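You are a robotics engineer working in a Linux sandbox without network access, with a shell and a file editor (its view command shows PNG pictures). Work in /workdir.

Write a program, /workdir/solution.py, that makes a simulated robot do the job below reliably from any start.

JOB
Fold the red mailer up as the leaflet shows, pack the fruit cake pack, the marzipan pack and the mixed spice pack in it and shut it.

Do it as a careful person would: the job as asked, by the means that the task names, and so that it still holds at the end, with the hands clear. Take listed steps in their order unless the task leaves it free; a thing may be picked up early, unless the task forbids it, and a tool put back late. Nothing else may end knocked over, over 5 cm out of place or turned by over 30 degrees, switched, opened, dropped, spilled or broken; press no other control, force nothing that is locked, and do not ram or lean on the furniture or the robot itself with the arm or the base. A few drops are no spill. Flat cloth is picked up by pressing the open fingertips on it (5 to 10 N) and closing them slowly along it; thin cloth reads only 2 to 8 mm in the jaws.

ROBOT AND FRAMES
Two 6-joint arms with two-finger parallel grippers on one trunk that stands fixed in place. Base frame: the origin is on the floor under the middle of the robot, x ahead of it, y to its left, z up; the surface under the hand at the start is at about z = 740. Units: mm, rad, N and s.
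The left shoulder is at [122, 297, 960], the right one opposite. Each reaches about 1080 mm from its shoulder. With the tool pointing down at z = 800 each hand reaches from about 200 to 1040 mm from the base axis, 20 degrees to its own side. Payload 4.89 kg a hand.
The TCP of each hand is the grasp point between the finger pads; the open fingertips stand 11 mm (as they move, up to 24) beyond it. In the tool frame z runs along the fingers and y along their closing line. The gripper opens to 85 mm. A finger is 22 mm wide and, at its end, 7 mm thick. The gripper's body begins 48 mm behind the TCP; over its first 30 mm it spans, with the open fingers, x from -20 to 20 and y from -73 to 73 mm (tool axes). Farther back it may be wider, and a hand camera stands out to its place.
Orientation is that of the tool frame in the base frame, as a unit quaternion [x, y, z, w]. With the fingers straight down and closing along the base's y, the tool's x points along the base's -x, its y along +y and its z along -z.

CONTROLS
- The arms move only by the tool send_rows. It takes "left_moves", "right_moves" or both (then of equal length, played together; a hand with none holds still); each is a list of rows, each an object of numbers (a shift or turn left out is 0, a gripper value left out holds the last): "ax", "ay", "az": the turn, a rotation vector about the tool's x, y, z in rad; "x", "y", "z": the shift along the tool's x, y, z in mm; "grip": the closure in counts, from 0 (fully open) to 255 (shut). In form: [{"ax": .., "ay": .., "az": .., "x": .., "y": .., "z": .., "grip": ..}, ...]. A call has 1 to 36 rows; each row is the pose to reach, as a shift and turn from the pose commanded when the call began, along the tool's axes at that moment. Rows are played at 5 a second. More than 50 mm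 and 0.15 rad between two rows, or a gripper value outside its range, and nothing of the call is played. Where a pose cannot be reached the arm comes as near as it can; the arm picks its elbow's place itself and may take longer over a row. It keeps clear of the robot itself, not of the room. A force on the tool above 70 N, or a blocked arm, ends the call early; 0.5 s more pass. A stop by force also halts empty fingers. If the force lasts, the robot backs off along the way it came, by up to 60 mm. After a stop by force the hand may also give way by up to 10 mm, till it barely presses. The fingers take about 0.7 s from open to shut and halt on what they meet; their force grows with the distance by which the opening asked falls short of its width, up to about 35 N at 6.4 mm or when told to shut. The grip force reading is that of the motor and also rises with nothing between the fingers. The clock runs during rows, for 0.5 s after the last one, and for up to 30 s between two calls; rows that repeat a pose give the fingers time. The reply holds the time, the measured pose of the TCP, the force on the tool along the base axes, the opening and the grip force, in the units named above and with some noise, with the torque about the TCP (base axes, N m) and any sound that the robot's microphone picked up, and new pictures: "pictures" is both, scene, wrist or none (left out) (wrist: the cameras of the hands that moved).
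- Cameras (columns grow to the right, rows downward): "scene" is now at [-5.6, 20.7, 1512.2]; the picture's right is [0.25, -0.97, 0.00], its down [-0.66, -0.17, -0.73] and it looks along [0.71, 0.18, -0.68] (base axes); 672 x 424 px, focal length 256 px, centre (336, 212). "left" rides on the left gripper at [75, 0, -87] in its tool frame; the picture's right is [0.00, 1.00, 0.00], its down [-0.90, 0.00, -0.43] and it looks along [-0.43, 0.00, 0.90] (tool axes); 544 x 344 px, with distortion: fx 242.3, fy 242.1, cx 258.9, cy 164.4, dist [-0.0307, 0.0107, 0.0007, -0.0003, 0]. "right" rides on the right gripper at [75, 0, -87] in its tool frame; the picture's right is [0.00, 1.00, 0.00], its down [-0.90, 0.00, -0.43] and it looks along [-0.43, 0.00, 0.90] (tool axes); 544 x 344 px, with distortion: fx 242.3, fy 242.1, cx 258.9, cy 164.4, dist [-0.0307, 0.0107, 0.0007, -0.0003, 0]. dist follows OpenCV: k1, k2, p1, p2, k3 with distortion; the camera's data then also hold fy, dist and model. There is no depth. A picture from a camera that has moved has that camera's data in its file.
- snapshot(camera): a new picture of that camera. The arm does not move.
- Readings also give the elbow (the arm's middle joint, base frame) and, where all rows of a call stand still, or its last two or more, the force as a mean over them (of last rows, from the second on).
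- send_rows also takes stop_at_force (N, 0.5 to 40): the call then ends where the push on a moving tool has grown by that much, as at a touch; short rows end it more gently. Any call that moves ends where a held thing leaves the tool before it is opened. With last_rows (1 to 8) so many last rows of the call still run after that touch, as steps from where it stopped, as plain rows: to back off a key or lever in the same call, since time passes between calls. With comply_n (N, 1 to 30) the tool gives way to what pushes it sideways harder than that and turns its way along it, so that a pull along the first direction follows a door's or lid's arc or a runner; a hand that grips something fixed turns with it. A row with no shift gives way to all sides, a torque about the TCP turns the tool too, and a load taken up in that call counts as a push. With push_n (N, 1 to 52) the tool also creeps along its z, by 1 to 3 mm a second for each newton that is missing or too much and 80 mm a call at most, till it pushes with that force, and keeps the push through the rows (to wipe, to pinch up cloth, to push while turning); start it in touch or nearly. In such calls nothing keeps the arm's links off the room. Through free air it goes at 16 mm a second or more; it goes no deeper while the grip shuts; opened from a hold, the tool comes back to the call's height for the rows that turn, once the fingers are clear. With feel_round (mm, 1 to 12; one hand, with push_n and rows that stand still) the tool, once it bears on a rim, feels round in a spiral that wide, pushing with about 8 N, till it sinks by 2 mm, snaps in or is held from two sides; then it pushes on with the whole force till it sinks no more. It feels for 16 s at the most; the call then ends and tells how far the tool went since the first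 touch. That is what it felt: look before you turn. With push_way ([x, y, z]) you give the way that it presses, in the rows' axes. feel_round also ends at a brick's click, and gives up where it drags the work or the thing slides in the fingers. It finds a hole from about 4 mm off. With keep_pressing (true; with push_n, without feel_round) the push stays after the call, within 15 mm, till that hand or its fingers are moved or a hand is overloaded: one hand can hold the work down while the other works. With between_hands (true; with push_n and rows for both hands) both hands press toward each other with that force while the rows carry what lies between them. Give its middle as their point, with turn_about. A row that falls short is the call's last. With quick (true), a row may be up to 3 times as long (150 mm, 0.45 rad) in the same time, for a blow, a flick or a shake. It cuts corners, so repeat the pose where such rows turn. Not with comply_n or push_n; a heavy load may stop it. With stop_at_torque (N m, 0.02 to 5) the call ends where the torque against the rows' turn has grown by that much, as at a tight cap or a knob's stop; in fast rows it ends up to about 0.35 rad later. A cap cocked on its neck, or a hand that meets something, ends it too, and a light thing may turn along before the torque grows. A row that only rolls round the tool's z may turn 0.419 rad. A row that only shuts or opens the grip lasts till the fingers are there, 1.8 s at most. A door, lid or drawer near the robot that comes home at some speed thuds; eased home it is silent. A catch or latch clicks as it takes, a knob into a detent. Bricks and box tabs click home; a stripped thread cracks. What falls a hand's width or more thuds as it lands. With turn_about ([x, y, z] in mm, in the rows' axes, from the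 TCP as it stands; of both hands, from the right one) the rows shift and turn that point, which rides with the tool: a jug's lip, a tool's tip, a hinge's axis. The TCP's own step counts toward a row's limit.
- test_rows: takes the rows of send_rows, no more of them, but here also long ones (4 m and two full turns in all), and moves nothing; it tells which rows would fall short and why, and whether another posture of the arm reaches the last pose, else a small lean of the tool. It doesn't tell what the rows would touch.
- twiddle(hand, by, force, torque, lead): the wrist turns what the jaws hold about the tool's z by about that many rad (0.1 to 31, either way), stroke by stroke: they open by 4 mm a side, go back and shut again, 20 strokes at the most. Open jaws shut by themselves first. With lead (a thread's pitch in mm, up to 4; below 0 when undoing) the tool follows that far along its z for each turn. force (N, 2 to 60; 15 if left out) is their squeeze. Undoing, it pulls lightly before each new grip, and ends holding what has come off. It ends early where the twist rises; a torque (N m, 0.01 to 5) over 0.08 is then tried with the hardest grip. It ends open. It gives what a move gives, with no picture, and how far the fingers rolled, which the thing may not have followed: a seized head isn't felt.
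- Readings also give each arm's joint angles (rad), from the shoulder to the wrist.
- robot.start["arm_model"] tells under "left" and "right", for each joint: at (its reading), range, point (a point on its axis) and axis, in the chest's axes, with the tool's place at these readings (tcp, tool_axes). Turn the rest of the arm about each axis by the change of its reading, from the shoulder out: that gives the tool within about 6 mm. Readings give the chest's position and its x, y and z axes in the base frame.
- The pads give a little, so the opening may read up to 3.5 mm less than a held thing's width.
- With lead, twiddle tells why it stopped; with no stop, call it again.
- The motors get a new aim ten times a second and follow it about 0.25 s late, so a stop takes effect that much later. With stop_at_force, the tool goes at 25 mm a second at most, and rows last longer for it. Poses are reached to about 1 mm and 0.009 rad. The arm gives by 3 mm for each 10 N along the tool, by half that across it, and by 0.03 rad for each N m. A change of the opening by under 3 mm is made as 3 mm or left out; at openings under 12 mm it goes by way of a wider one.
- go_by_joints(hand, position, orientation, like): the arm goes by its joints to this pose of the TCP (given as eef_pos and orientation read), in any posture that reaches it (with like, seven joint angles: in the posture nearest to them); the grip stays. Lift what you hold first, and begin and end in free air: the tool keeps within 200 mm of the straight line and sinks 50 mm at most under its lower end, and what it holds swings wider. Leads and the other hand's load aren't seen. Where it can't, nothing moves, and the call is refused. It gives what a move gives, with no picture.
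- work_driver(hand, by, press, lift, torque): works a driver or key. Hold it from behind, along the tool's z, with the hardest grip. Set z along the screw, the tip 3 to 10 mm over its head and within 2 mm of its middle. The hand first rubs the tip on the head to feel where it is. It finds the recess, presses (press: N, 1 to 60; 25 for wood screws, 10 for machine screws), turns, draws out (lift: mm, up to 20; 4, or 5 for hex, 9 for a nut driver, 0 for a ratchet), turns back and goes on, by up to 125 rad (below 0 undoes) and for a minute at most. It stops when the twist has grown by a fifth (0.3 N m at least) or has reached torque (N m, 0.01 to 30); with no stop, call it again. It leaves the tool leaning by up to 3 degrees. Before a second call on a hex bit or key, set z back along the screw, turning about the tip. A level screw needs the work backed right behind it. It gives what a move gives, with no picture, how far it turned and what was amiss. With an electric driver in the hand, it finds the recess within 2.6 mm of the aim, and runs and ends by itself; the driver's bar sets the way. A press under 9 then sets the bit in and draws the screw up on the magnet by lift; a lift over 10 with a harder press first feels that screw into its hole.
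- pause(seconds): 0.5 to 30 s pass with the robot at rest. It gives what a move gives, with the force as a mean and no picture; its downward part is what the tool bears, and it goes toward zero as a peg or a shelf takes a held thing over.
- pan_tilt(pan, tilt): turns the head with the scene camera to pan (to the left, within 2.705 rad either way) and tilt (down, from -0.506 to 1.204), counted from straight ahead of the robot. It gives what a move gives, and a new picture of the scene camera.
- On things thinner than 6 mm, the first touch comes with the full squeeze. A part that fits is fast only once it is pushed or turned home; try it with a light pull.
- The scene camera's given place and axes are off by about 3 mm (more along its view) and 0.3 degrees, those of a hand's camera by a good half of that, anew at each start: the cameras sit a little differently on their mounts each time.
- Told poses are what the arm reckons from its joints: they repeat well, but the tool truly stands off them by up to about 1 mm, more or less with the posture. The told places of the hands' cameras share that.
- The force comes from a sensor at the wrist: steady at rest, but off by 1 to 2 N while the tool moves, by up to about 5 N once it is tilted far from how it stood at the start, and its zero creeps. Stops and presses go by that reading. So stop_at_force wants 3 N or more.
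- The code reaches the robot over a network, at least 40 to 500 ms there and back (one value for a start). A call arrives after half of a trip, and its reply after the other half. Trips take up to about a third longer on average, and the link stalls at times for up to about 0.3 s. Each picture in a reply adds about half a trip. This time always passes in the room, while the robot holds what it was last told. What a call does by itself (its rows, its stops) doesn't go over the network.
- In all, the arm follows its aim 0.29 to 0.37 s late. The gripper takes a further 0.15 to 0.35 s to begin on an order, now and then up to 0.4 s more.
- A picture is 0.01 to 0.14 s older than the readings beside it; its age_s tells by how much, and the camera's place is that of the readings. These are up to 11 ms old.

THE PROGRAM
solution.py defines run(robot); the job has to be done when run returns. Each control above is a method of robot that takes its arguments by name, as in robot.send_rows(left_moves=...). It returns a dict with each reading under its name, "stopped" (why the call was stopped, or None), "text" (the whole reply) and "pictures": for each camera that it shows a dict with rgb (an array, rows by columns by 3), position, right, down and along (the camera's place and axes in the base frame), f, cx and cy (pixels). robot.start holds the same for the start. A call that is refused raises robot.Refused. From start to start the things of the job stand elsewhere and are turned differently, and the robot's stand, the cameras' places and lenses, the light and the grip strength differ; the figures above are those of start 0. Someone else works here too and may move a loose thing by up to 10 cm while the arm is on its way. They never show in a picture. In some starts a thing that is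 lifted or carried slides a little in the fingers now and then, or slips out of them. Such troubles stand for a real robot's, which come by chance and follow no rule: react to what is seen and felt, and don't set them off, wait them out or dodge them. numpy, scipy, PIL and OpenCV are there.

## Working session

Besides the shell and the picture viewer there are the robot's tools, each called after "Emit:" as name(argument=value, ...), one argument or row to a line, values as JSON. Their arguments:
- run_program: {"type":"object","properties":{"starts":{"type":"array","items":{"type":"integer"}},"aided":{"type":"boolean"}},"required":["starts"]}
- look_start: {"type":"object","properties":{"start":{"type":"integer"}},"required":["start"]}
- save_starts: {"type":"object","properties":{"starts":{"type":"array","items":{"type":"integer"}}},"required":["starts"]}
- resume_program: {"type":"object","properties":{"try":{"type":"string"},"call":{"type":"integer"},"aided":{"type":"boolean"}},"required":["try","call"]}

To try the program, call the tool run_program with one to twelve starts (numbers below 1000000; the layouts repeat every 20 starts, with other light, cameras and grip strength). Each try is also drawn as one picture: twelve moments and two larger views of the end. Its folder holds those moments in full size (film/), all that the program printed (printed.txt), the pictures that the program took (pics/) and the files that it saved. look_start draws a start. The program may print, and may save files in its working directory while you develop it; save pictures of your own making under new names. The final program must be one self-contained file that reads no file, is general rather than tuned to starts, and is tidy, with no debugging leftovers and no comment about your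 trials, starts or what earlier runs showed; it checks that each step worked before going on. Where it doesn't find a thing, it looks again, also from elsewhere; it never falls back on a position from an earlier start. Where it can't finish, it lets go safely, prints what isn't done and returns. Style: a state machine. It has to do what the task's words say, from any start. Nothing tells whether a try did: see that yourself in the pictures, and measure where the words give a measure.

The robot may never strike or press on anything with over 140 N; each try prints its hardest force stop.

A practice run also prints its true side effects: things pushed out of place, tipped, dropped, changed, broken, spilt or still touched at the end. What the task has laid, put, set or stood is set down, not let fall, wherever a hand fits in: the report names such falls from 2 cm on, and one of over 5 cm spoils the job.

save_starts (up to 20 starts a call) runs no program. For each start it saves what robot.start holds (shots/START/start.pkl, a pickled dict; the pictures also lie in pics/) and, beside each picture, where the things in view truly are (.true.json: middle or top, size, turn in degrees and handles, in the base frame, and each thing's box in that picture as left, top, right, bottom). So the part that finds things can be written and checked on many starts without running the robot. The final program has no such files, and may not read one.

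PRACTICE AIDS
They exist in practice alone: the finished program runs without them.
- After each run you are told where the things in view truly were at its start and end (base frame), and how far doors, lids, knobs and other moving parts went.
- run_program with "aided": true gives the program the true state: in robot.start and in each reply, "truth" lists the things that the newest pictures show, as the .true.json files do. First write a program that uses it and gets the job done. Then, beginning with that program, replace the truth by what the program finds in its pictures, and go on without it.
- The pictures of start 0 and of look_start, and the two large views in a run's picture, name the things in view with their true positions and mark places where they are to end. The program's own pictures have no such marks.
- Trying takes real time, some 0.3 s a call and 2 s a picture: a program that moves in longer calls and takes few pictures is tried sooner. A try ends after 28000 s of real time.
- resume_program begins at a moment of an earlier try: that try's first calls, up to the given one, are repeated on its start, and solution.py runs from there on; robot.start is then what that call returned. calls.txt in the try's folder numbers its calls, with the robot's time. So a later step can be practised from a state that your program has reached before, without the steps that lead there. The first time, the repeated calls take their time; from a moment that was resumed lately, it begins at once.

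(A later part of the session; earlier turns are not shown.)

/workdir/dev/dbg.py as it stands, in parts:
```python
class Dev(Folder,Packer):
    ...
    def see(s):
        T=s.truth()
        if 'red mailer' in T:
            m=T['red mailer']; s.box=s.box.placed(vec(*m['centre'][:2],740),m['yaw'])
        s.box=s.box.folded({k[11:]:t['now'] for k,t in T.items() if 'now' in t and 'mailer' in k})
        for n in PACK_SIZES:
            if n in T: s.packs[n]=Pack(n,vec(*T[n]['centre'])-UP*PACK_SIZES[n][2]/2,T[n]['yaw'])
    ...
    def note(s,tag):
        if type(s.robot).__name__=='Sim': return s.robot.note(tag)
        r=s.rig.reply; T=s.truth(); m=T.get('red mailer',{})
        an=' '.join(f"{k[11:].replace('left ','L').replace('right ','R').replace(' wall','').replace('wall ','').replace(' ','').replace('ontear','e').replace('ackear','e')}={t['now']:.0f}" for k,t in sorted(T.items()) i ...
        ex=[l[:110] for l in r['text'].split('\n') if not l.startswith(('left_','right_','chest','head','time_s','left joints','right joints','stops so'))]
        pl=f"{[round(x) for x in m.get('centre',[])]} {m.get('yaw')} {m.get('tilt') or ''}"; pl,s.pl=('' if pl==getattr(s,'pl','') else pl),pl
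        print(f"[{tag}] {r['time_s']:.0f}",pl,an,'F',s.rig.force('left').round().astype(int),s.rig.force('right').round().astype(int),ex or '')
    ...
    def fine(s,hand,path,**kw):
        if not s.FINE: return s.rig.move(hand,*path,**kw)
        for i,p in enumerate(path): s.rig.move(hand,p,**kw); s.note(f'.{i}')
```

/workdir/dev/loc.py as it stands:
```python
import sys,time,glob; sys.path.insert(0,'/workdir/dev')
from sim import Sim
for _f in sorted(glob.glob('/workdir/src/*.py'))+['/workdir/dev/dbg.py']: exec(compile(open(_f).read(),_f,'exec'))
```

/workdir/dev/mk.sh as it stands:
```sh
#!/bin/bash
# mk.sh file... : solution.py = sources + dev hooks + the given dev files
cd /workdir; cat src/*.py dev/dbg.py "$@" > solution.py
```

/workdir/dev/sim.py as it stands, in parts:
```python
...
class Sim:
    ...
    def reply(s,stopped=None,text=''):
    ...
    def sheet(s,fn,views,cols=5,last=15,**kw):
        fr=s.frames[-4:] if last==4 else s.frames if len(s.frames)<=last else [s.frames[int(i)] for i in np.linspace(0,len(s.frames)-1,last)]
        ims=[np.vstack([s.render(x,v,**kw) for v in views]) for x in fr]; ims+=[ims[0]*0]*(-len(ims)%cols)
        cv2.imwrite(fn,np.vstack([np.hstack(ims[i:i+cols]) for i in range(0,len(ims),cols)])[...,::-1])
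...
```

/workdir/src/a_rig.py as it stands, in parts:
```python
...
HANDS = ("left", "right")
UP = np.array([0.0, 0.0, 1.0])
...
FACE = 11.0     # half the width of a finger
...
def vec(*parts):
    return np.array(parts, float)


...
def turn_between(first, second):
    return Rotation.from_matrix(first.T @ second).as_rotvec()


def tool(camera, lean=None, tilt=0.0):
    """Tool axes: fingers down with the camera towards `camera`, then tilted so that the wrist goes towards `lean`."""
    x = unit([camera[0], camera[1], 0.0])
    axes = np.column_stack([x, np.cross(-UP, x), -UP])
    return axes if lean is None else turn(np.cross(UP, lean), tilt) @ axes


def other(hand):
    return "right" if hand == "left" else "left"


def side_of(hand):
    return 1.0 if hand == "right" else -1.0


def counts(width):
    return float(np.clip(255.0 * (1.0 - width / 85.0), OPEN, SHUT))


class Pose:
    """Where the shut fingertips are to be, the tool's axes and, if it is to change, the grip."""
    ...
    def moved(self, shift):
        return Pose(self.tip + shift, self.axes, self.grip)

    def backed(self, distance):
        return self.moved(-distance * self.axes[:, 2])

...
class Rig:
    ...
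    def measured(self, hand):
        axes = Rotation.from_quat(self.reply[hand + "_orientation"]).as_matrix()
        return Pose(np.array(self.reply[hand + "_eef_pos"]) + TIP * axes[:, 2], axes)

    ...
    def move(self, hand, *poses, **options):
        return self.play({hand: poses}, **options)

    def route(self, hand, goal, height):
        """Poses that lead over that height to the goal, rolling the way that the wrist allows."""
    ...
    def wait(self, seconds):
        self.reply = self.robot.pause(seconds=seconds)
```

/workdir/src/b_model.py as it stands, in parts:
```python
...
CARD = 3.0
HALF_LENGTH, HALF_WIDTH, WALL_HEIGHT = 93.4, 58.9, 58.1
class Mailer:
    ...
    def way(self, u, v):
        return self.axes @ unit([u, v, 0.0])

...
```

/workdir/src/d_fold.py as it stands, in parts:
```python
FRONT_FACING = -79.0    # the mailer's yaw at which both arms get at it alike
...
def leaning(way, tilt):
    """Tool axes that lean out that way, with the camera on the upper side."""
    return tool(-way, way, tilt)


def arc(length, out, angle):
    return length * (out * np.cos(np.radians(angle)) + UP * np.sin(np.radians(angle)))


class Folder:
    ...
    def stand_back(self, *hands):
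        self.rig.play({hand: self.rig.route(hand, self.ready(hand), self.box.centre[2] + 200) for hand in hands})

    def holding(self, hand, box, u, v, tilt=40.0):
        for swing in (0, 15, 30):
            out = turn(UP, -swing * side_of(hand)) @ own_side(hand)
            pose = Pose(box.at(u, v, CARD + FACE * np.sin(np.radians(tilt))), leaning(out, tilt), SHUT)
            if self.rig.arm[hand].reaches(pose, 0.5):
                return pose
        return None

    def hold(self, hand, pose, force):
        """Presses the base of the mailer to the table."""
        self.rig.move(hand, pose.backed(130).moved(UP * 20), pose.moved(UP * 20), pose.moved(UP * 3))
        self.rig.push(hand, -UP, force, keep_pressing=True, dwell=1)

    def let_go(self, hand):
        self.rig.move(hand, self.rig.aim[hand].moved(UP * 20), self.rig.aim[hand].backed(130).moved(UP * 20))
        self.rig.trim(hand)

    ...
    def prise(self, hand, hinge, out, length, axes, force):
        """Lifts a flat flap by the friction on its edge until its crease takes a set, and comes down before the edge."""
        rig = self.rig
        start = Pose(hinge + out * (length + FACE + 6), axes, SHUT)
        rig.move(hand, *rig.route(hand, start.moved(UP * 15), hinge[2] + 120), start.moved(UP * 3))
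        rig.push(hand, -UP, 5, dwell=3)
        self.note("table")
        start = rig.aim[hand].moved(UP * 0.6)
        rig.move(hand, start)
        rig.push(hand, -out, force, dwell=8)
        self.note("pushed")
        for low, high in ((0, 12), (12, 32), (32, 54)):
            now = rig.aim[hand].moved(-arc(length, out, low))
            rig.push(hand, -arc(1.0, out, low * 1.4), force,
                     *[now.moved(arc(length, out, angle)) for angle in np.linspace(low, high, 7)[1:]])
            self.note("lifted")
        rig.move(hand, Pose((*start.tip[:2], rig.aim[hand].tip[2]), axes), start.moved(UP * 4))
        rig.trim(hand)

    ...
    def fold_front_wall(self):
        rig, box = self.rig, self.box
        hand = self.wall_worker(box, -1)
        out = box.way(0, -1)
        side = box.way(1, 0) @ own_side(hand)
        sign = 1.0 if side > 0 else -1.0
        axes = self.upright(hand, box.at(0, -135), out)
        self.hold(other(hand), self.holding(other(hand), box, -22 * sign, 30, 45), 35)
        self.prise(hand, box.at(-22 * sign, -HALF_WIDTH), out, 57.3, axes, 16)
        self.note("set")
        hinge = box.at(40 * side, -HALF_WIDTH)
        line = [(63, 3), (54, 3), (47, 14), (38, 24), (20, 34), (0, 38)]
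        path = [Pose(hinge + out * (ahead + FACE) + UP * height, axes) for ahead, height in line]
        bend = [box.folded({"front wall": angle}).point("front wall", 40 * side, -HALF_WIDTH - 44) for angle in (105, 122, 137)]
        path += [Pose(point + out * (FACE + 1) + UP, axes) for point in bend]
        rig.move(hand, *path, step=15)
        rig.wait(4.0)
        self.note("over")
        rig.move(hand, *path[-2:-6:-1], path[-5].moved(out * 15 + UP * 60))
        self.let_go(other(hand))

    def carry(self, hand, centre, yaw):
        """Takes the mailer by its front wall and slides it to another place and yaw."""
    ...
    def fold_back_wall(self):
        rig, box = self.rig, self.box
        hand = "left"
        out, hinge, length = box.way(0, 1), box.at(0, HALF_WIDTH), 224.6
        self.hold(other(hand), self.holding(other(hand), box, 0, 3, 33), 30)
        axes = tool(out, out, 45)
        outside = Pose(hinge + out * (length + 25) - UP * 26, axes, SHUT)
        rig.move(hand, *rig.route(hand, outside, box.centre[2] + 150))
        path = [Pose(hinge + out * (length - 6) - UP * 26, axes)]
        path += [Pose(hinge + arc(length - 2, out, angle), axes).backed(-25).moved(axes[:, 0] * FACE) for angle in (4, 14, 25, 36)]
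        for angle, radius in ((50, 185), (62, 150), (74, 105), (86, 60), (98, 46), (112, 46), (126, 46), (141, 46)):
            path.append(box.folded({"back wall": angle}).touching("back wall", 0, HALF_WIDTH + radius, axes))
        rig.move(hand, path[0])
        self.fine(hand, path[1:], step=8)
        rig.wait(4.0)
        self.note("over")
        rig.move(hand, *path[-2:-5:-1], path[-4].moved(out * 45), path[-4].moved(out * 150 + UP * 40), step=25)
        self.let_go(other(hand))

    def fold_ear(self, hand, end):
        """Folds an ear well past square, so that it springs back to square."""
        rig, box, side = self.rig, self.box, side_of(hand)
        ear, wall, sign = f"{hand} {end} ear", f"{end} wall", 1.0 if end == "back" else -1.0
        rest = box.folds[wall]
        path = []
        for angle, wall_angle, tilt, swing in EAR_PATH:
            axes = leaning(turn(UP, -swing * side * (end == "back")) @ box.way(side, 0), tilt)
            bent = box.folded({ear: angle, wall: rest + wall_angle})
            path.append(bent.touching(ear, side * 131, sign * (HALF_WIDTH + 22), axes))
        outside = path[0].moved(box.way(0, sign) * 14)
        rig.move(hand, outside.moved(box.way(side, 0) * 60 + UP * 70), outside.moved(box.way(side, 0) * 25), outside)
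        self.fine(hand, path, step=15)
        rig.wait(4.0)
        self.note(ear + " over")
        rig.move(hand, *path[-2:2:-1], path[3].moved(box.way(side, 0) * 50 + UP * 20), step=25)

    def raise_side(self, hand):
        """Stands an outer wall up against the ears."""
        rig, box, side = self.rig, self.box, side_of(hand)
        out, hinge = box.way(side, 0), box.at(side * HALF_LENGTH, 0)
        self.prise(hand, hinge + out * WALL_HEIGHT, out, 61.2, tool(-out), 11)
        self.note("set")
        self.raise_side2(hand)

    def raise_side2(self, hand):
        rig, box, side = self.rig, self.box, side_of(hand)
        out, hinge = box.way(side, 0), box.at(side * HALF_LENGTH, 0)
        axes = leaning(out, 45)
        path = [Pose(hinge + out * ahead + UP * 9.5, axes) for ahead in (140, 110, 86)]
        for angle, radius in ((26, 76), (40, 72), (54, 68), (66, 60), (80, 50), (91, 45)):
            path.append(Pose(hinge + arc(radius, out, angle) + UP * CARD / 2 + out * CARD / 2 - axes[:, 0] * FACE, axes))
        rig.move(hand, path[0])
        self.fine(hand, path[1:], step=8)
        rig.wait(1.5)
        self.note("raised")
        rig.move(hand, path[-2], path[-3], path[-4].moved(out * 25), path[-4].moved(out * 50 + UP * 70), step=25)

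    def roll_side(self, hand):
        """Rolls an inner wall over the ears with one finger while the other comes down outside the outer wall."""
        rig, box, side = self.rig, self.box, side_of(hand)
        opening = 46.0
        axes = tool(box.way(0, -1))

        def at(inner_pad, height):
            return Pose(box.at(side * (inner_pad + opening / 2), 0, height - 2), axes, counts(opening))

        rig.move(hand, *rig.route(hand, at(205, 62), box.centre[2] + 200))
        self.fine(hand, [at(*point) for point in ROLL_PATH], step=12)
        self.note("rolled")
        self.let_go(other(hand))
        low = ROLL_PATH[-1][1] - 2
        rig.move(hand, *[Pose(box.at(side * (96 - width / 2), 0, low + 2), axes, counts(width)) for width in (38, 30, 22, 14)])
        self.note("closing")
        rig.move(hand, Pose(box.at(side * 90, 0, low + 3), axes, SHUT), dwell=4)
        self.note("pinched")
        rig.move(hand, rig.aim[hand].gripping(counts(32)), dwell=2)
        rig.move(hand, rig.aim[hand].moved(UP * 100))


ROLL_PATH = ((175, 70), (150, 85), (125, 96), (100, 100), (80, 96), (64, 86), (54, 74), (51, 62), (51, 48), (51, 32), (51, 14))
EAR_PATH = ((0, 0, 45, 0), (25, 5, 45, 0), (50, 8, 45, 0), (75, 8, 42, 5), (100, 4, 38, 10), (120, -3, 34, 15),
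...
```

```bash
cd /workdir
python - <<'EOF'
s=open('src/d_fold.py').read()
s=s.replace("for angle in (105, 122, 137)]","for angle in (105, 122, 140, 158)]")
s=s.replace("rig.move(hand, *path[-2:-6:-1], path[-5].moved(out * 15 + UP * 60))","rig.move(hand, *path[-2:-7:-1], path[-6].moved(out * 15 + UP * 60))")
s=s.replace("self.holding(other(hand), box, 0, 3, 33), 30)","self.holding(other(hand), box, 0, -3, 31), 35)")
s=s.replace("(126, 46), (141, 46)):","(126, 46), (141, 46), (158, 46)):")
s=s.replace("rig.move(hand, *path[-2:-5:-1], path[-4].moved(out * 45), path[-4].moved(out * 150 + UP * 40), step=25)","rig.move(hand, *path[-2:-6:-1], path[-5].moved(out * 45), path[-5].moved(out * 150 + UP * 40), step=25)")
s=s.replace("outside = path[0].moved(box.way(0, sign) * 14)","outside = path[0].moved(box.way(0, sign) * 34 - box.way(side, 0) * 6)")
a=s.index("    def raise_side2"); b=s.index("    def roll_side")
s=s[:a]+'''    def raise_side2(self, hand):
        rig, box, side = self.rig, self.box, side_of(hand)
        out, hinge = box.way(side, 0), box.at(side * HALF_LENGTH, 0, CARD / 2)

        def fork(outer, inner, width):
            axes = tool(box.way(0, -1), out, 90 - inner)
            return Pose(hinge + arc(WALL_HEIGHT + 2, out, outer) + arc(36, out, inner), axes, counts(width))

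        low = fork(0, 45, 36)
        low = [Pose(hinge + out * ahead + UP * 19, low.axes, low.grip) for ahead in (128, 80)]
        rig.move(hand, low[0].moved(out * 10 + UP * 30), low[0])
        self.fine(hand, [low[1], fork(4, 46, 24), fork(10, 48, 12)], step=10)
        self.fine(hand, [fork(outer, inner, 9) for outer, inner in FORK_PATH], step=9, swing=0.08)
        rig.wait(2.0)
        self.note("raised")
        last = fork(*FORK_PATH[-3], 30)
        rig.move(hand, fork(*FORK_PATH[-2], 9), last, last.backed(60), step=15)

'''+s[b:]
s=s.replace("ROLL_PATH = (","FORK_PATH = ((12, 49), (28, 60), (44, 72), (60, 84), (76, 95), (91, 104))\nROLL_PATH = (")
open('src/d_fold.py','w').write(s)
EOF
cat > dev/t3.py <<'EOF'
exec(open('dev/loc.py').read())
E={f'{h} {e} ear':91 for h in HANDS for e in('front','back')}
for k,r in enumerate(({'left wall top':23},{'left inner wall':21})):
    s=Sim(9,(690,160),-79,rest={'front wall':82,'back wall':82,'lid':-30,**E,**r}); j=Dev(s); j.stand_back('left','right')
    j.hold('right',j.holding('right',j.box,25,0,35),25); j.FINE=k==0
    j.rig.move('left',*j.rig.route('left',Pose(j.box.at(-230,0,4),tool(j.box.way(1,0))),860)); s.frames=[]
    j.raise_side2('left'); j.note('x')
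    if k==0: s.sheet('v1.png',[(0,1,-.1)],cols=6,last=12,scale=.7,W=260,H=220,centre=(-80,0,110))
EOF
python dev/t3.py
```

```text
[.0] t=14.4 [690.3, 159.2, 741.3] -79.0 tilt0 front=82 back=79 lid=-31 Rfrontear=91 Rbackear=91 Lfrontear=91 Lbackear=91 Ltop=24 | r_pad>base:7 | Fmax 24 elbow 1.23  
[.1] t=15.3 [690.3, 159.2, 741.4] -79.0 tilt0 front=82 back=79 lid=-31 Rfrontear=91 Rbackear=91 Lfrontear=91 Lbackear=91 Louter=4 Ltop=27 Linner=2 | r_pad>base:5 l_pad>Linnerwall:0 | Fmax 21 elbow 1.96  
[.2] t=16.0 [690.3, 159.1, 741.4] -79.1 tilt0 front=82 back=79 lid=-31 Rfrontear=91 Rbackear=91 Lfrontear=91 Lbackear=91 Louter=8 Ltop=31 Linner=4 | l_pad>Linnerwall:0 r_pad>base:6 | Fmax 21 elbow 1.96  
[.0] t=16.7 [690.4, 159.1, 741.4] -79.1 tilt0 front=82 back=79 lid=-31 Rfrontear=91 Rbackear=91 Lfrontear=91 Lbackear=91 Louter=9 Ltop=33 Linner=5 | l_pad>Linnerwall:1 r_pad>base:5 | Fmax 21 elbow 1.96  
[.1] t=17.8 [690.3, 159.0, 741.3] -79.0 tilt0 front=82 back=79 lid=-31 Rfrontear=91 Rbackear=91 Lfrontear=91 Lbackear=91 Louter=20 Ltop=36 Linner=7 | l_pad>Linnerwall:1 r_pad>base:5 | Fmax 21 elbow 1.93  
[.2] t=18.9 [690.4, 158.9, 741.3] -79.1 tilt0 front=82 back=79 lid=-31 Rfrontear=91 Rbackear=91 Lfrontear=91 Lbackear=91 Louter=32 Ltop=38 Linner=8 | l_pad>Linnerwall:1 r_pad>base:7 | Fmax 22 elbow 1.88  
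[.3] t=20.0 [690.4, 158.9, 741.3] -79.1 tilt0 front=82 back=79 lid=-31 Rfrontear=91 Rbackear=91 Lfrontear=91 Lbackear=91 Louter=45 Ltop=40 Linner=9 | l_pad>Linnerwall:1 r_pad>base:5 | Fmax 21 elbow 1.79  
[.4] t=21.1 [690.4, 158.8, 741.4] -79.1 tilt0 front=82 back=79 lid=-31 Rfrontear=91 Rbackear=91 Lfrontear=91 Lbackear=91 Louter=58 Ltop=41 Linner=9 | l_pad>Linnerwall:1 r_pad>base:6 | Fmax 22 elbow 1.68  
[.5] t=22.2 [690.5, 158.7, 741.3] -79.1 tilt0 front=82 back=79 lid=-31 Rfrontear=91 Rbackear=91 Lfrontear=91 Lbackear=91 Louter=71 Ltop=41 Linner=9 | l_pad>Linnerwall:2 r_pad>base:5 | Fmax 20 elbow 1.58  
[raised] t=24.2 [690.5, 158.7, 741.4] -79.1 tilt0 front=82 back=79 lid=-31 Rfrontear=91 Rbackear=91 Lfrontear=91 Lbackear=91 Louter=72 Ltop=40 Linner=9 | l_pad>Linnerwall:2 r_pad>base:5 | Fmax 20 elbow 9.00  
[x] t=26.3 [690.5, 158.7, 741.4] -79.1 tilt0 front=82 back=79 lid=-31 Rfrontear=91 Rbackear=91 Lfrontear=91 Lbackear=91 Louter=35 Ltop=23 | l_pad>Linnerwall:2 r_pad>base:6 | Fmax 23 elbow 1.63  
[raised] t=20.7 [690.5, 158.7, 741.2] -79.2 tilt0 front=82 back=79 lid=-31 Rfrontear=91 Rbackear=91 Lfrontear=91 Lbackear=91 Louter=77 Ltop=8 Linner=32 | r_pad>base:7 l_pad>Linnerwall:3 | Fmax 25 elbow 1.23  
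[x] t=22.8 [690.6, 158.7, 741.3] -79.2 tilt0 front=82 back=79 lid=-31 Rfrontear=91 Rbackear=91 Lfrontear=91 Lbackear=91 Louter=39 Linner=21 | l_pad>Linnerwall:2 r_pad>base:6 | Fmax 22 elbow 1.63  
```

```bash
cd /workdir; python - <<'EOF'
s=open('src/d_fold.py').read()
a=s.index("    def raise_side2"); b=s.index("    def roll_side")
s=s[:a]+'''    def raise_side2(self, hand):
        rig, box, side = self.rig, self.box, side_of(hand)
        out, hinge = box.way(side, 0), box.at(side * HALF_LENGTH, 0, CARD / 2)
        axes = leaning(out, 45)
        path = [Pose(hinge + out * ahead + UP * 8, axes) for ahead in (140, 89)]
        path += [Pose(hinge + arc(82, out, angle) - axes[:, 0] * FACE, axes) for angle in range(24, 106, 9)]
        rig.move(hand, path[0])
        self.fine(hand, path[1:], step=9)
        rig.wait(2.0)
        self.note("raised")
        rig.move(hand, *path[-2:-6:-1], path[-5].moved(out * 35), path[-5].moved(out * 70 + UP * 60), step=25)

'''+s[b:]
s=s.replace("FORK_PATH = ((12, 49), (28, 60), (44, 72), (60, 84), (76, 95), (91, 104))\n","")
open('src/d_fold.py','w').write(s)
EOF
cat > dev/t3.py <<'EOF'
exec(open('dev/loc.py').read())
E={f'{h} {e} ear':91 for h in HANDS for e in('front','back')}
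for k,r in enumerate(({'left wall top':23},{'left inner wall':21})):
    s=Sim(9,(690,160),-79,rest={'front wall':82,'back wall':84,'lid':-30,**E,**r}); j=Dev(s); j.stand_back('left','right')
    j.hold('right',j.holding('right',j.box,25,0,35),25)
    j.rig.move('left',*j.rig.route('left',Pose(j.box.at(-230,0,4),tool(j.box.way(1,0))),860)); s.frames=[]
    j.raise_side2('left'); j.note('x'); j.FINE=k==0
    j.roll_side('left'); j.note('x')
    if k==0: s.sheet('v1.png',[(0,1,-.1)],cols=6,last=18,scale=.7,W=260,H=220,centre=(-60,0,110))
EOF
python dev/t3.py | sed 's/Rfrontear=91 Rbackear=91//; s/frontear/fe/g; s/backear/be/g' | cut -c1-260
```

```text
[raised] t=19.2 [690.5, 158.6, 741.2] -79.2 tilt0 front=82 back=81 lid=-31  Lfe=92 Lbe=92 Louter=91 Ltop=36 Linner=6 | r_pad>base:8 l_pad>Linnerwall:2 | Fmax 26 elbow 1.23  
[x] t=21.5 [690.6, 158.6, 741.3] -79.2 tilt0 front=82 back=81 lid=-31  Lfe=91 Lbe=91 Louter=47 Ltop=23 | l_pad>Linnerwall:1 r_pad>base:6 | Fmax 23 elbow 1.91  
[.0] t=26.9 [690.8, 158.6, 741.3] -79.4 tilt0 front=82 back=81 lid=-31  Lfe=91 Lbe=91 Louter=47 Ltop=23 | r_pad>base:6 | Fmax 24 elbow 1.63  
[.1] t=28.0 [690.8, 158.6, 741.3] -79.4 tilt0 front=82 back=81 lid=-31  Lfe=91 Lbe=91 Louter=54 Ltop=25 | r_pad>base:6 l_back>Linnerwall:0 | Fmax 23 elbow 1.81  
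[.2] t=29.1 [690.8, 158.6, 741.4] -79.4 tilt0 front=82 back=81 lid=-31  Lfe=91 Lbe=91 Louter=65 Ltop=28 Linner=3 | l_back>Linnerwall:1 r_pad>base:6 | Fmax 24 elbow 1.77  
[.3] t=30.2 [690.9, 158.5, 741.3] -79.4 tilt0 front=82 back=81 lid=-31  Lfe=91 Lbe=91 Louter=75 Ltop=32 Linner=5 | l_back>Linnerwall:1 r_pad>base:5 | Fmax 21 elbow 1.74  
[.4] t=31.1 [690.9, 158.5, 741.3] -79.5 tilt0 front=82 back=81 lid=-31  Lfe=91 Lbe=91 Louter=84 Ltop=35 Linner=6 | l_back>Linnerwall:1 r_pad>base:6 l_pad>Linnerwall:1 | Fmax 23 elbow 1.72  
[.5] t=32.0 [690.9, 158.4, 741.2] -79.5 tilt0 front=82 back=81 lid=-31  Lfe=93 Lbe=93 Louter=91 Ltop=42 Linner=10 | l_pad>Linnerwall:3 l_back>Linnerwall:1 r_pad>base:6 | Fmax 22 elbow 1.70  
[.6] t=32.9 [691.2, 158.1, 741.2] -79.6 tilt0 front=82 back=81 lid=-31  Lfe=97 Lbe=97 Louter=91 Ltop=58 Linner=13 | l_pad>Linnerwall:4 r_pad>base:6 | Fmax 25 elbow 1.70  
[.7] t=33.8 [691.3, 157.9, 741.3] -79.7 tilt0 front=82 back=81 lid=-31  Lfe=94 Lbe=95 Louter=91 Ltop=75 Linner=12 | l_pad>Linnerwall:3 r_pad>base:5 | Fmax 21 elbow 1.70  
[.8] t=34.7 [691.3, 157.9, 741.3] -79.7 tilt0 front=82 back=82 lid=-31  Lfe=94 Lbe=94 Louter=91 Ltop=90 Linner=16 | l_pad>Linnerwall:5 r_pad>base:5 | Fmax 21 elbow 1.70  
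[.9] t=35.6 [691.3, 157.9, 741.3] -79.7 tilt0 front=82 back=82 lid=-31  Lfe=89 Lbe=89 Louter=89 Ltop=93 Linner=35 | l_pad>Linnerwall:5 r_pad>base:5 | Fmax 21 elbow 1.71  
[.10] t=36.5 [691.2, 158.3, 741.2] -79.7 tilt0 front=82 back=82 lid=-31  Lfe=89 Lbe=89 Louter=88 Ltop=92 Linner=48 | l_pad>Linnerwall:4 r_pad>base:6 | Fmax 22 elbow 1.72  
[rolled] t=36.5 [691.2, 158.3, 741.2] -79.7 tilt0 front=82 back=82 lid=-31  Lfe=89 Lbe=89 Louter=88 Ltop=92 Linner=48 | l_pad>Linnerwall:3 r_pad>base:5 | Fmax 21 elbow 9.00  
[closing] t=39.1 [691.2, 161.9, 743.4] -79.0 tilt1 front=82 back=83 lid=-31  Lfe=89 Lbe=89 Louter=89 Ltop=93 Linner=80 | r_pad>base:5 l_pad>Linnerwall:3 l_pad>Louterwall:3 | Fmax 21 elbow 1.23  
[pinched] t=40.6 [690.7, 159.8, 744.6] -79.0 tilt2 front=82 back=83 lid=-31  Lfe=89 Lbe=89 Louter=89 Ltop=90 Linner=91 | l_pad>Louterwall:18 l_pad>Linnerwall:18 | Fmax 2 elbow 1.75  {'left': 39.120000000001845}
[x] t=42.8 [690.7, 160.3, 741.6] -79.1 tilt0 front=82 back=83 lid=-31  Lfe=90 Lbe=90 Louter=90 Ltop=90 Linner=90 | l_pad>Louterwall:16 l_pad>Linnerwall:17 | Fmax 1 elbow 1.68  {'left': 39.120000000001845}
[raised] t=19.2 [690.7, 158.5, 741.3] -79.3 tilt0 front=82 back=81 lid=-31  Lfe=100 Lbe=100 Louter=92 Ltop=10 Linner=33 | r_pad>base:7 l_pad>Linnerwall:2 | Fmax 24 elbow 1.23  
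[x] t=21.5 [690.7, 158.5, 741.4] -79.4 tilt0 front=82 back=81 lid=-31  Lfe=91 Lbe=91 Louter=48 Linner=21 | l_pad>Linnerwall:2 r_pad>base:6 | Fmax 23 elbow 1.91  
[rolled] t=31.5 [691.1, 158.4, 741.4] -79.7 tilt0 front=83 back=83 lid=-31  Lfe=89 Lbe=89 Louter=88 Ltop=93 Linner=48 | r_pad>base:8 l_back>Linnerwall:1 l_pad>Linnerwall:4 | Fmax 23 elbow 1.63  
[closing] t=34.1 [691.4, 161.9, 743.1] -79.0 tilt1 front=83 back=84 lid=-31  Lfe=89 Lbe=89 Louter=89 Ltop=97 Linner=77 | r_pad>base:5 l_pad>Linnerwall:3 l_pad>Louterwall:3 | Fmax 20 elbow 1.23  
[pinched] t=35.6 [690.7, 159.8, 744.3] -79.0 tilt2 front=82 back=83 lid=-31  Lfe=89 Lbe=89 Louter=90 Ltop=90 Linner=91 | l_pad>Louterwall:26 l_pad>Linnerwall:17 | Fmax 1 elbow 1.75  {'left': 34.119999999995734}
[x] t=37.8 [690.7, 160.1, 741.6] -79.1 tilt0 front=82 back=83 lid=-31  Lfe=90 Lbe=90 Louter=90 Ltop=90 Linner=90 | l_pad>Louterwall:16 l_pad>Linnerwall:16 | Fmax 0 elbow 1.68  {'left': 34.119999999995734}
```

```bash
cd /workdir; cat > dev/e14.py <<'EOF'
def run(robot):
    j=Dev(robot); rig=j.rig
    j.fold_front_wall(); rig.move('right',Pose((520,-250,1000),leaning(vec(0,-1,0),30))); j.see(); j.note('front')
    W=vec(690,160,740)
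    j.carry('left',W,40); j.see(); j.stand_back('left','right'); j.see(); j.note('moved')
    j.fold_back_wall(); j.see(); j.stand_back('left'); j.see(); j.note('back')
    j.carry('right',W,FRONT_FACING); j.see(); j.stand_back('left','right'); j.see(); j.note('moved')
    j.hold('left',j.holding('left',j.box,-25,0),20)
    j.fold_ear('right','back'); j.note('e'); j.see(); j.fold_ear('right','front'); j.note('e'); j.let_go('left')
    j.hold('right',j.holding('right',j.box,25,0,35),25); j.see()
    j.fold_ear('left','back'); j.note('e'); j.fold_ear('left','front'); j.see(); j.note('ears')
    j.raise_side('left'); j.let_go('right');j.note('x'); j.see()
    j.hold('left',j.holding('left',j.box,-25,0,35),25)
    j.raise_side('right'); j.note('x'); j.see()
    j.FINE=True; j.roll_side('right'); j.note('x')
EOF
sed -i 's/            self.note("lifted")/            pass/; s/        self.note("table")//; s/        self.note("pushed")//' src/d_fold.py
dev/mk.sh dev/e14.py
```

```text
(no output)
```

Emit:
resume_program(
  try="runs/017_start9",
  call=21,
  aided=true,
)

```text
start 9: the program ran to its end; ended at 319 s after 102 calls; force stops 2, the hardest at 70 N; side effects: gift box right inner is still touched; picture: runs/025_start9/film.png
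truly, at the start (base frame, mm): red mailer middle [774.0, 333.0, 741.0], turned 180.0 degrees; fruit cake pack middle [796.0, 608.0, 755.0], turned 11.0 degrees; red mailer inside top [774.0, 329.0, 743.0], turned 180.0 degrees; marzipan pack middle [631.0, 66.0, 749.0], turned 81.0 degrees; mixed spice pack middle [733.0, 4.0, 750.0], turned 159.0 degrees; red mailer right front ear middle [658.0, 420.0, 741.0], turned to -0.0 degrees (shut 90.0, open 0.0); red mailer right inner wall middle [587.0, 333.0, 741.0], turned to -0.0 degrees (shut 90.0, open 0.0); red mailer right wall top middle [619.0, 333.0, 741.0], turned to -0.0 degrees (shut 90.0, open 0.0); red mailer right lid wing middle [669.0, 157.0, 741.0], turned to 0.0 degrees (shut 90.0, open 0.0); red mailer right outer wall middle [651.0, 333.0, 741.0], turned to -0.0 degrees (shut 90.0, open 0.0); red mailer tuck flap middle [772.0, 75.0, 741.0], turned to -0.0 degrees (shut 90.0, open 0.0); red mailer lid middle [773.0, 158.0, 741.0], turned to -0.0 degrees (shut 90.0, open 0.0); red mailer right back ear middle [657.0, 246.0, 741.0], turned to 0.0 degrees (shut 90.0, open 0.0); red mailer front wall middle [774.0, 420.0, 741.0], turned to 0.0 degrees (shut 90.0, open 0.0)
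truly, at the end (base frame, mm): red mailer middle [680.0, 135.0, 741.0], turned -77.0 degrees; fruit cake pack middle [796.0, 608.0, 755.0], turned 11.0 degrees; red mailer inside top [683.0, 136.0, 743.0], turned -77.0 degrees; marzipan pack middle [650.0, -189.0, 749.0], turned 0.0 degrees; mixed spice pack middle [650.0, -259.0, 750.0], turned -180.0 degrees; red mailer right inner wall middle [700.0, 46.0, 822.0], turned to 62.3 degrees (shut 90.0, open 0.0); red mailer right wall top middle [704.0, 26.0, 800.0], turned to 5.8 degrees (shut 90.0, open 0.0); red mailer right outer wall middle [702.0, 35.0, 769.0], turned to 71.8 degrees (shut 90.0, open 0.0); red mailer right front ear middle [655.0, 38.0, 777.0], turned to 91.5 degrees (shut 90.0, open 0.0); red mailer right back ear middle [788.0, 41.0, 752.0], turned to 11.7 degrees (shut 90.0, open 0.0); red mailer left front ear middle [586.0, 233.0, 767.0], turned to 0.2 degrees (shut 90.0, open 0.0); red mailer front wall middle [611.0, 120.0, 768.0], turned to 67.3 degrees (shut 90.0, open 0.0); red mailer right lid wing middle [835.0, 64.0, 807.0], turned to 2.9 degrees (shut 90.0, open 0.0); red mailer left outer wall middle [653.0, 255.0, 742.0], turned to 0.1 degrees (shut 90.0, open 0.0); red mailer left wall top middle [646.0, 286.0, 742.0], turned to -0.0 degrees (shut 90.0, open 0.0); red mailer left lid wing middle [790.0, 266.0, 807.0], turned to 0.0 degrees (shut 90.0, open 0.0)
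truly, parts that move: red mailer right front ear turns from 90 (shut) to 0 (open) degrees: -0 at the start, -29.4 to 158.6 on the way, 91.5 at the end; red mailer right inner wall turns from 90 (shut) to 0 (open) degrees: -0 at the start, -0 to 91.7 on the way, 62.3 at the end; red mailer right wall top turns from 90 (shut) to 0 (open) degrees: -0 at the start, -0 to 16.7 on the way, 5.8 at the end; red mailer right lid wing turns from 90 (shut) to 0 (open) degrees: 0 at the start, 0 to 2.9 on the way, 2.9 at the end; red mailer right outer wall turns from 90 (shut) to 0 (open) degrees: -0 at the start, -0 to 102.1 on the way, 71.8 at the end; red mailer tuck flap turns from 90 (shut) to 0 (open) degrees: -0 at the start, -21.8 to 1.2 on the way, -17.7 at the end; red mailer lid turns from 90 (shut) to 0 (open) degrees: -0 at the start, -0 to 119.8 on the way, 59.2 at the end; red mailer right back ear turns from 90 (shut) to 0 (open) degrees: 0 at the start, 0 to 11.7 on the way, 11.7 at the end
ront=89 F [1 0 0] [0 3 1] 
[carried] 102 [689, 161, 743] 40.0 1  F [0 0 0] [0 2 1] 
[moved] 112 [689, 161, 742] 40.0  front=84 F [0 1 0] [0 2 2] 
[over] 139 [696, 155, 741] 39.0  back=18 front=83 lid=112 tuckflap=-22 F [-2  4  1] [0 0 4] 
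[back] 150 [748, 48, 741] 30.0  back=13 lid=64 tuckflap=-18 F [-1  2 -1] [0 2 2] 
[pinched] 157 [748, 49, 742] 30.0  front=90 F [0 2 0] [0 0 1] 
[carried] 164 [690, 161, 742] -79.0   F [-1  2  0] [0 0 2] 
[moved] 168 [690, 161, 741] -79.0   F [0 1 0] [0 3 1] 
[right back ear over] 182 [682, 168, 741] -83.0  front=84 lid=61 Rbe=12 Rlidwing=3 F [ 0  7 20] [-1  2  1] 
[e] 184   F [-1  8 20] [-1  2  2] 
[right front ear over] 195  front=74 Rfre=158 F [ 0  6 20] [0 1 1] 
[e] 198  Rfre=91 F [ 0  7 20] [0 2 2] 
[left back ear over] 213 [673, 153, 741] -77.0  back=8 lid=59 F [-1  1 -1] [-1  1  5] 
[e] 215   F [-1  2 -1] [-1  1  5] 
[left front ear over] 226 [674, 154, 741] -77.0  front=80 Lfre=0 F [0 1 0] [-1  1  5] 
[ears] 228   F [0 1 0] [-1  1  5] 
[set] 243 [679, 141, 741] -76.0   F [0 1 0] [0 1 5] 
[raised] 253 [679, 140, 741] -76.0   F [-1  2  0] [-1  1  4] 
[x] 257   F [ 0  2 -1] [-1  2  0] 
[set] 275 [680, 140, 741] -76.0  Rinner=21 F [-5  3 25] [-1  0  0] 
[raised] 285  front=76 Rfre=126 Rinner=31 Router=97 Rtop=8 F [-4  2 24] [0 1 4] 
[x] 288  Rfre=91 Rinner=22 Rtop=1 F [-4  2 24] [-1  2  1] 
[.0] 294  Router=51 F [-4  1 24] [0 0 0] 
[.1] 296  Router=60 F [-4  2 24] [ 0 -1  0] 
[.2] 297  Router=72 F [-4  1 24] [1 0 0] 
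[.3] 298  Rinner=24 Router=84 F [-3  1 24] [ 0 -1  0] 
[.4] 299  Rfre=95 Rinner=30 Router=92 Rtop=5 F [-3  1 24] [1 0 1] 
[.5] 300  Rfre=115 Rinner=40 Router=96 Rtop=11 F [-4  1 24] [ 0 -2  1] 
[.6] 301  front=74 Rfre=131 Rinner=51 Router=99 Rtop=15 F [-4  2 24] [ 0 -1  3] 
[.7] 302  front=72 Rfre=137 Rinner=70 Router=101 F [-4  2 24] [-1 -1  3] 
[.8] 304  Rfre=140 Rinner=82 F [-3  1 24] [-1  3 12] 
[.9] 305  front=69 Rfre=134 Rinner=88 Rtop=11 F [-3  1 25] [-8 18 22] 
[.10] 306  front=63 Rfre=110 Rinner=92 Router=89 F [-4  1 26] [2 3 7] 
[rolled] 306   F [-4  1 26] [2 3 7] 
[closing] 309 [683, 127, 741] -76.0  back=10 F [-1  1 -1] [0 1 4] ['stopped in row 4 (right hand): the held thing left the tool; the commanded pose is now the measured one']
[pinched] 311 [682, 124, 741] -76.0   F [-1  1 -1] [1 2 5] 
[x] 319 [680, 135, 741] -77.0  front=67 Rfre=92 Rinner=61 Router=72 Rtop=6 F [-1  1 -1] [0 0 2] ['stopped in row 3 (right hand): the held thing left the tool; the commanded pose is now the measured one']
```

```bash
cd /workdir; head -8 runs/025_start9/printed.txt | cut -c1-200; sed -n 22,56p runs/025_start9/calls.txt | tr '\n' ';'; ls runs/025_start9/film
```

```text
[set] 72 [774, 332, 741] 180.0  front=24 F [0 0 1] [-6 -4 34] 
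[over] 80  front=147 Lfre=-29 Rfre=-29 F [-2  7 11] [-5 -1 33] 
[front] 87 [774, 331, 742] 180.0  front=84 Lfre=-12 Rfre=-12 F [-1  0  0] [0 2 1] 
[pinched] 94 [774, 332, 742] 180.0  front=89 F [1 0 0] [0 3 1] 
[carried] 102 [689, 161, 743] 40.0 1  F [0 0 0] [0 2 1] 
[moved] 112 [689, 161, 742] 40.0  front=84 F [0 1 0] [0 2 2] 
[over] 139 [696, 155, 741] 39.0  back=18 front=83 lid=112 tuckflap=-22 F [-2  4  1] [0 0 4] 
[back] 150 [748, 48, 741] 30.0  back=13 lid=64 tuckflap=-18 F [-1  2 -1] [0 2 2] 
22 50.9 s send_rows;23 52.0 s send_rows;24 58.0 s send_rows;25 60.3 s send_rows;26 61.8 s send_rows;27 62.6 s send_rows;28 65.1 s send_rows;29 67.0 s send_rows;30 68.9 s send_rows;31 70.8 s send_rows;32 71.8 s send_rows;33 75.3 s send_rows;34 79.9 s pause;35 82.0 s send_rows;36 83.6 s send_rows;37 86.9 s send_rows;38 92.4 s send_rows;39 94.1 s send_rows;40 101.6 s send_rows;41 103.9 s send_rows;42 109.4 s send_rows;43 112.4 s send_rows;44 114.7 s send_rows;45 115.8 s send_rows;46 122.4 s send_rows;47 123.2 s send_rows;48 131.1 s send_rows;49 134.4 s send_rows;50 138.9 s pause;51 143.1 s send_rows;52 144.6 s send_rows;53 150.1 s send_rows;54 155.0 s send_rows;55 156.7 s send_rows;56 163.8 s send_rows;00_0s.png
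01_19s.png
02_37s.png
03_58s.png
04_80s.png
05_102s.png
06_131s.png
07_164s.png
08_195s.png
09_233s.png
10_283s.png
11_319s.png
```

```bash
cd /workdir; cat > dev/e15.py <<'EOF'
def run(robot):
    j=Dev(robot); rig=j.rig
    play=rig.play
    def logged(paths,**kw):
        ok=play(paths,**kw)
        with open('aim.txt','a') as f:
            for h in paths:
                m=rig.measured(h); a=rig.aim[h]
                print(rig.reply['time_s'],h[0],'P' if 'push_n' in kw else ' ',ok,(m.tip-a.tip).round(1),np.degrees(a.axes@turn_between(a.axes,m.axes)).round(1),a.tip.round(),[l[:150] for l in rig.reply['text'].split('\n') if not l.startswith(('left_','right_','chest','head','time_s','left joints','right joints','stops so'))] or '',file=f)
        return ok
    rig.play=logged
    j.fold_front_wall(); rig.move('right',Pose((520,-250,1000),leaning(vec(0,-1,0),30))); j.see()
    W=vec(690,160,740)
    j.carry('left',W,40); j.see(); j.stand_back('left','right'); j.see(); j.note('moved')
    j.FINE=True; j.fold_back_wall()
EOF
dev/mk.sh dev/e15.py
```

```text
(no output)
```

Emit:
resume_program(
  try="runs/017_start9",
  call=21,
  aided=true,
)

```text
start 9: the program ran to its end; ended at 150 s after 42 calls; force stops 0; side effects: none; picture: runs/026_start9/film.png
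truly, at the start (base frame, mm): red mailer middle [774.0, 333.0, 741.0], turned 180.0 degrees; fruit cake pack middle [796.0, 608.0, 755.0], turned 11.0 degrees; red mailer inside top [774.0, 329.0, 743.0], turned 180.0 degrees; marzipan pack middle [631.0, 66.0, 749.0], turned 81.0 degrees; mixed spice pack middle [733.0, 4.0, 750.0], turned 159.0 degrees; red mailer right front ear middle [658.0, 420.0, 741.0], turned to -0.0 degrees (shut 90.0, open 0.0); red mailer right inner wall middle [587.0, 333.0, 741.0], turned to -0.0 degrees (shut 90.0, open 0.0); red mailer right wall top middle [619.0, 333.0, 741.0], turned to -0.0 degrees (shut 90.0, open 0.0); red mailer right lid wing middle [669.0, 157.0, 741.0], turned to 0.0 degrees (shut 90.0, open 0.0); red mailer right outer wall middle [651.0, 333.0, 741.0], turned to -0.0 degrees (shut 90.0, open 0.0); red mailer tuck flap middle [772.0, 75.0, 741.0], turned to -0.0 degrees (shut 90.0, open 0.0); red mailer lid middle [773.0, 158.0, 741.0], turned to -0.0 degrees (shut 90.0, open 0.0); red mailer right back ear middle [657.0, 246.0, 741.0], turned to 0.0 degrees (shut 90.0, open 0.0); red mailer front wall middle [774.0, 420.0, 741.0], turned to 0.0 degrees (shut 90.0, open 0.0)
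truly, at the end (base frame, mm): red mailer middle [672.0, 145.0, 742.0], turned 61.0 degrees; fruit cake pack middle [796.0, 608.0, 755.0], turned 11.0 degrees; red mailer inside top [668.0, 147.0, 743.0], turned 61.0 degrees; marzipan pack middle [650.0, -189.0, 749.0], turned 0.0 degrees; mixed spice pack middle [650.0, -259.0, 750.0], turned -180.0 degrees; red mailer tuck flap middle [446.0, 269.0, 740.0], turned to 0.0 degrees (shut 90.0, open 0.0); red mailer lid middle [519.0, 229.0, 741.0], turned to -0.5 degrees (shut 90.0, open 0.0); red mailer left front ear middle [676.0, 12.0, 769.0], turned to -12.4 degrees (shut 90.0, open 0.0); red mailer front wall middle [726.0, 116.0, 770.0], turned to 84.3 degrees (shut 90.0, open 0.0); red mailer right lid wing middle [567.0, 320.0, 741.0], turned to 0.1 degrees (shut 90.0, open 0.0); red mailer left lid wing middle [468.0, 139.0, 741.0], turned to 0.1 degrees (shut 90.0, open 0.0); red mailer left outer wall middle [613.0, 38.0, 742.0], turned to 0.1 degrees (shut 90.0, open 0.0); red mailer back wall middle [595.0, 188.0, 742.0], turned to 0.0 degrees (shut 90.0, open 0.0); red mailer left wall top middle [598.0, 10.0, 742.0], turned to -0.0 degrees (shut 90.0, open 0.0); red mailer left inner wall middle [582.0, -18.0, 742.0], turned to -0.0 degrees (shut 90.0, open 0.0); red mailer left back ear middle [540.0, 85.0, 742.0], turned to 0.0 degrees (shut 90.0, open 0.0)
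truly, parts that move: red mailer right front ear turns from 90 (shut) to 0 (open) degrees: -0 at the start, -29.4 to -0 on the way, -12.4 at the end; red mailer right inner wall turns from 90 (shut) to 0 (open) degrees: -0 at the start, -0 to -0 on the way, 0 at the end; red mailer right wall top turns from 90 (shut) to 0 (open) degrees: -0 at the start, -0 to 0.1 on the way, 0 at the end; red mailer right lid wing turns from 90 (shut) to 0 (open) degrees: 0 at the start, -0.1 to 0.1 on the way, 0.1 at the end; red mailer right outer wall turns from 90 (shut) to 0 (open) degrees: -0 at the start, -0 to 0.5 on the way, 0.5 at the end; red mailer tuck flap turns from 90 (shut) to 0 (open) degrees: -0 at the start, -0 to -0 on the way, 0 at the end; red mailer lid turns from 90 (shut) to 0 (open) degrees: -0 at the start, -0.5 to -0 on the way, -0.5 at the end; red mailer right back ear turns from 90 (shut) to 0 (open) degrees: 0 at the start, 0 to 1.2 on the way, 1.2 at the end
[set] 72 [774, 332, 741] 180.0  front=24 F [0 0 1] [-6 -4 34] 
[over] 80  front=147 Lfre=-29 Rfre=-29 F [-2  7 11] [-5 -1 33] 
[pinched] 94 [774, 332, 742] 180.0  front=89 Lfre=-12 Rfre=-12 F [1 0 0] [0 3 1] 
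[carried] 102 [672, 146, 743] 62.0   F [-6  2  0] [0 3 1] 
[moved] 113 [671, 146, 742] 61.0  front=84 F [0 1 0] [0 2 1] 
[.0] 123 [672, 146, 741] 61.0   F [-1  1 -1] [-8 -2 34] ["left hand out of reach, approached as far as the arm can: row 1 (row 1: the arm would meet the robot's body; s"]
[.1] 124   F [-1  2 -2] [-8 -2 34] ["left hand out of reach, approached as far as the arm can: row 1 (row 1: the arm would meet the robot's body; s"]
[.2] 125   F [-1  2 -1] [-8 -2 33] ["left hand out of reach, approached as far as the arm can: row 1 (row 1: the arm would meet the robot's body; s"]
[.3] 126   F [-1  2 -1] [-8 -2 34] ["left hand out of reach, approached as far as the arm can: row 1 (row 1: the arm would meet the robot's body; s"]
[.4] 129   F [-2  2 -1] [-8 -2 33] 
[.5] 131   F [-2  2 -1] [-7 -1 33] 
[.6] 133   F [-2  2 -1] [-8 -1 34] 
[.7] 135   F [-2  2 -1] [-7 -1 34] 
[.8] 136   F [-2  2 -1] [-7 -1 34] 
[.9] 137   F [-2  3 -1] [-7 -1 33] 
[.10] 138   F [-2  2 -1] [-7 -1 34] 
[.11] 140   F [-1  2 -1] [-6 -1 34] 
[.12] 141   F [-2  3 -1] [-6 -1 34] 
[over] 145   F [-1  2 -1] [-6 -1 33]
```

```bash
cd /workdir; cut -c1-290 runs/026_start9/aim.txt | head -34
```

```text
50.9 r   True [ 0.7  0.4 -0.2] [0.2 0.1 0. ] [796. 303. 754.] 
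52.0 r P True [0. 0. 0.] [0. 0. 0.] [796. 304. 751.] 
60.3 l   True [ 1.   0.7 -0.3] [-0.  -0.2  0.4] [796. 466. 743.] 
61.8 l P True [0. 0. 0.] [0. 0. 0.] [797. 467. 740.] 
62.6 l   True [ 0.   0.  -0.6] [0. 0. 0.] [797. 467. 741.] 
65.1 l P True [0. 0. 0.] [0. 0. 0.] [797. 460. 740.] 
67.0 l P True [0. 0. 0.] [0. 0. 0.] [797. 460. 749.] 
68.9 l P True [0. 0. 0.] [0. 0. 0.] [797. 452. 770.] 
70.8 l P True [0. 0. 0.] [0. 0. 0.] [797. 436. 788.] 
71.8 l   True [-0.1 -6.2 -4.3] [-0.6  0.1 -0.4] [797. 467. 745.] 
75.3 l   True [-0.1  4.7  9.2] [-0.2  0.   0. ] [766. 363. 759.] 
82.0 l   True [0.1 1.8 0.6] [-0.7  0.1 -0.2] [766. 438. 834.] 
83.6 r   True [  0.4   0.8 -20.9] [-0.4  0.4 -0.1] [766. 216. 861.] 
86.9 r   True [-0.4  2.5  6.9] [-0.2 -0.1 -0.5] [ 520. -250. 1000.] 
92.4 l   True [-0.3  1.3  0.6] [-0.7  0.2 -0.2] [774. 396. 776.] 
94.1 l   True [-0.3  0.7  1.4] [-0.7  0.3 -0.2] [774. 390. 756.] 
101.6 l   True [-3.5  1.6  3. ] [-0.2  0.8  0.9] [728. 115. 756.] 
104.8 l   True [-1.4  2.4  3.5] [-0.5  0.2 -0.1] [732. 110. 836.] 
113.2 l   True [-0.   3.7  1.6] [-0.5  0.2 -0.1] [631. 352. 960.] 
113.2 r   True [-0.1  1.5  3.5] [-0.6  0.2 -0.1] [711. -60. 960.] 
115.5 r   True [-0.6 -0.1  2.4] [-0.6  0.3  0.1] [674. 145. 752.] 
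116.5 r P True [0. 0. 0.] [0. 0. 0.] [673. 145. 749.] 
121.5 l   False [0. 0. 0.] [0. 0. 0.] [437. 308. 903.] ["left hand out of reach, approached as far as the arm can: row 17 (row 17: the arm would meet the robot's body; short by 12.0 mm and 0.105 rad)"]
122.4 l   False [0. 0. 0.] [0. 0. 0.] [437. 308. 903.] ["left hand out of reach, approached as far as the arm can: row 1 (row 1: the arm would meet the robot's body; short by 39.0 mm and 0.07 rad)"]
123.2 l   False [0. 0. 0.] [0. 0. 0.] [437. 308. 903.] ["left hand out of reach, approached as far as the arm can: row 1 (row 1: the arm would meet the robot's body; short by 8.0 mm and 0.017 rad)"]
124.1 l   False [0. 0. 0.] [0. 0. 0.] [437. 308. 903.] ["left hand out of reach, approached as far as the arm can: row 1 (row 1: the arm would meet the robot's body; short by 8.0 mm and 0.017 rad)"]
125.0 l   False [0. 0. 0.] [0. 0. 0.] [437. 308. 903.] ["left hand out of reach, approached as far as the arm can: row 1 (row 1: the arm would meet the robot's body; short by 8.0 mm and 0.035 rad)"]
125.9 l   False [0. 0. 0.] [0. 0. 0.] [437. 308. 902.] ["left hand out of reach, approached as far as the arm can: row 1 (row 1: the arm would meet the robot's body; short by 7.0 mm and 0.035 rad)"]
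129.2 l   True [-0.4 -0.5 -0.6] [-0.   0.1  0. ] [507. 237. 875.] 
131.0 l   True [-0.2 -0.   0. ] [ 0.1  0.2 -0.1] [549. 214. 868.] 
133.1 l   True [ 0.3 -0.  -0.3] [-0.   0.1  0. ] [585. 194. 839.] 
135.0 l   True [ 0.6 -0.1 -0. ] [-0.   0.1  0. ] [607. 181. 801.] 
136.3 l   True [-0.1  0.2 -0.2] [-0.   0.1  0. ] [618. 175. 788.] 
137.4 l   True [ 0.4  0.3 -0.3] [ 0.   0.1 -0.1] [630. 169. 786.] 
```

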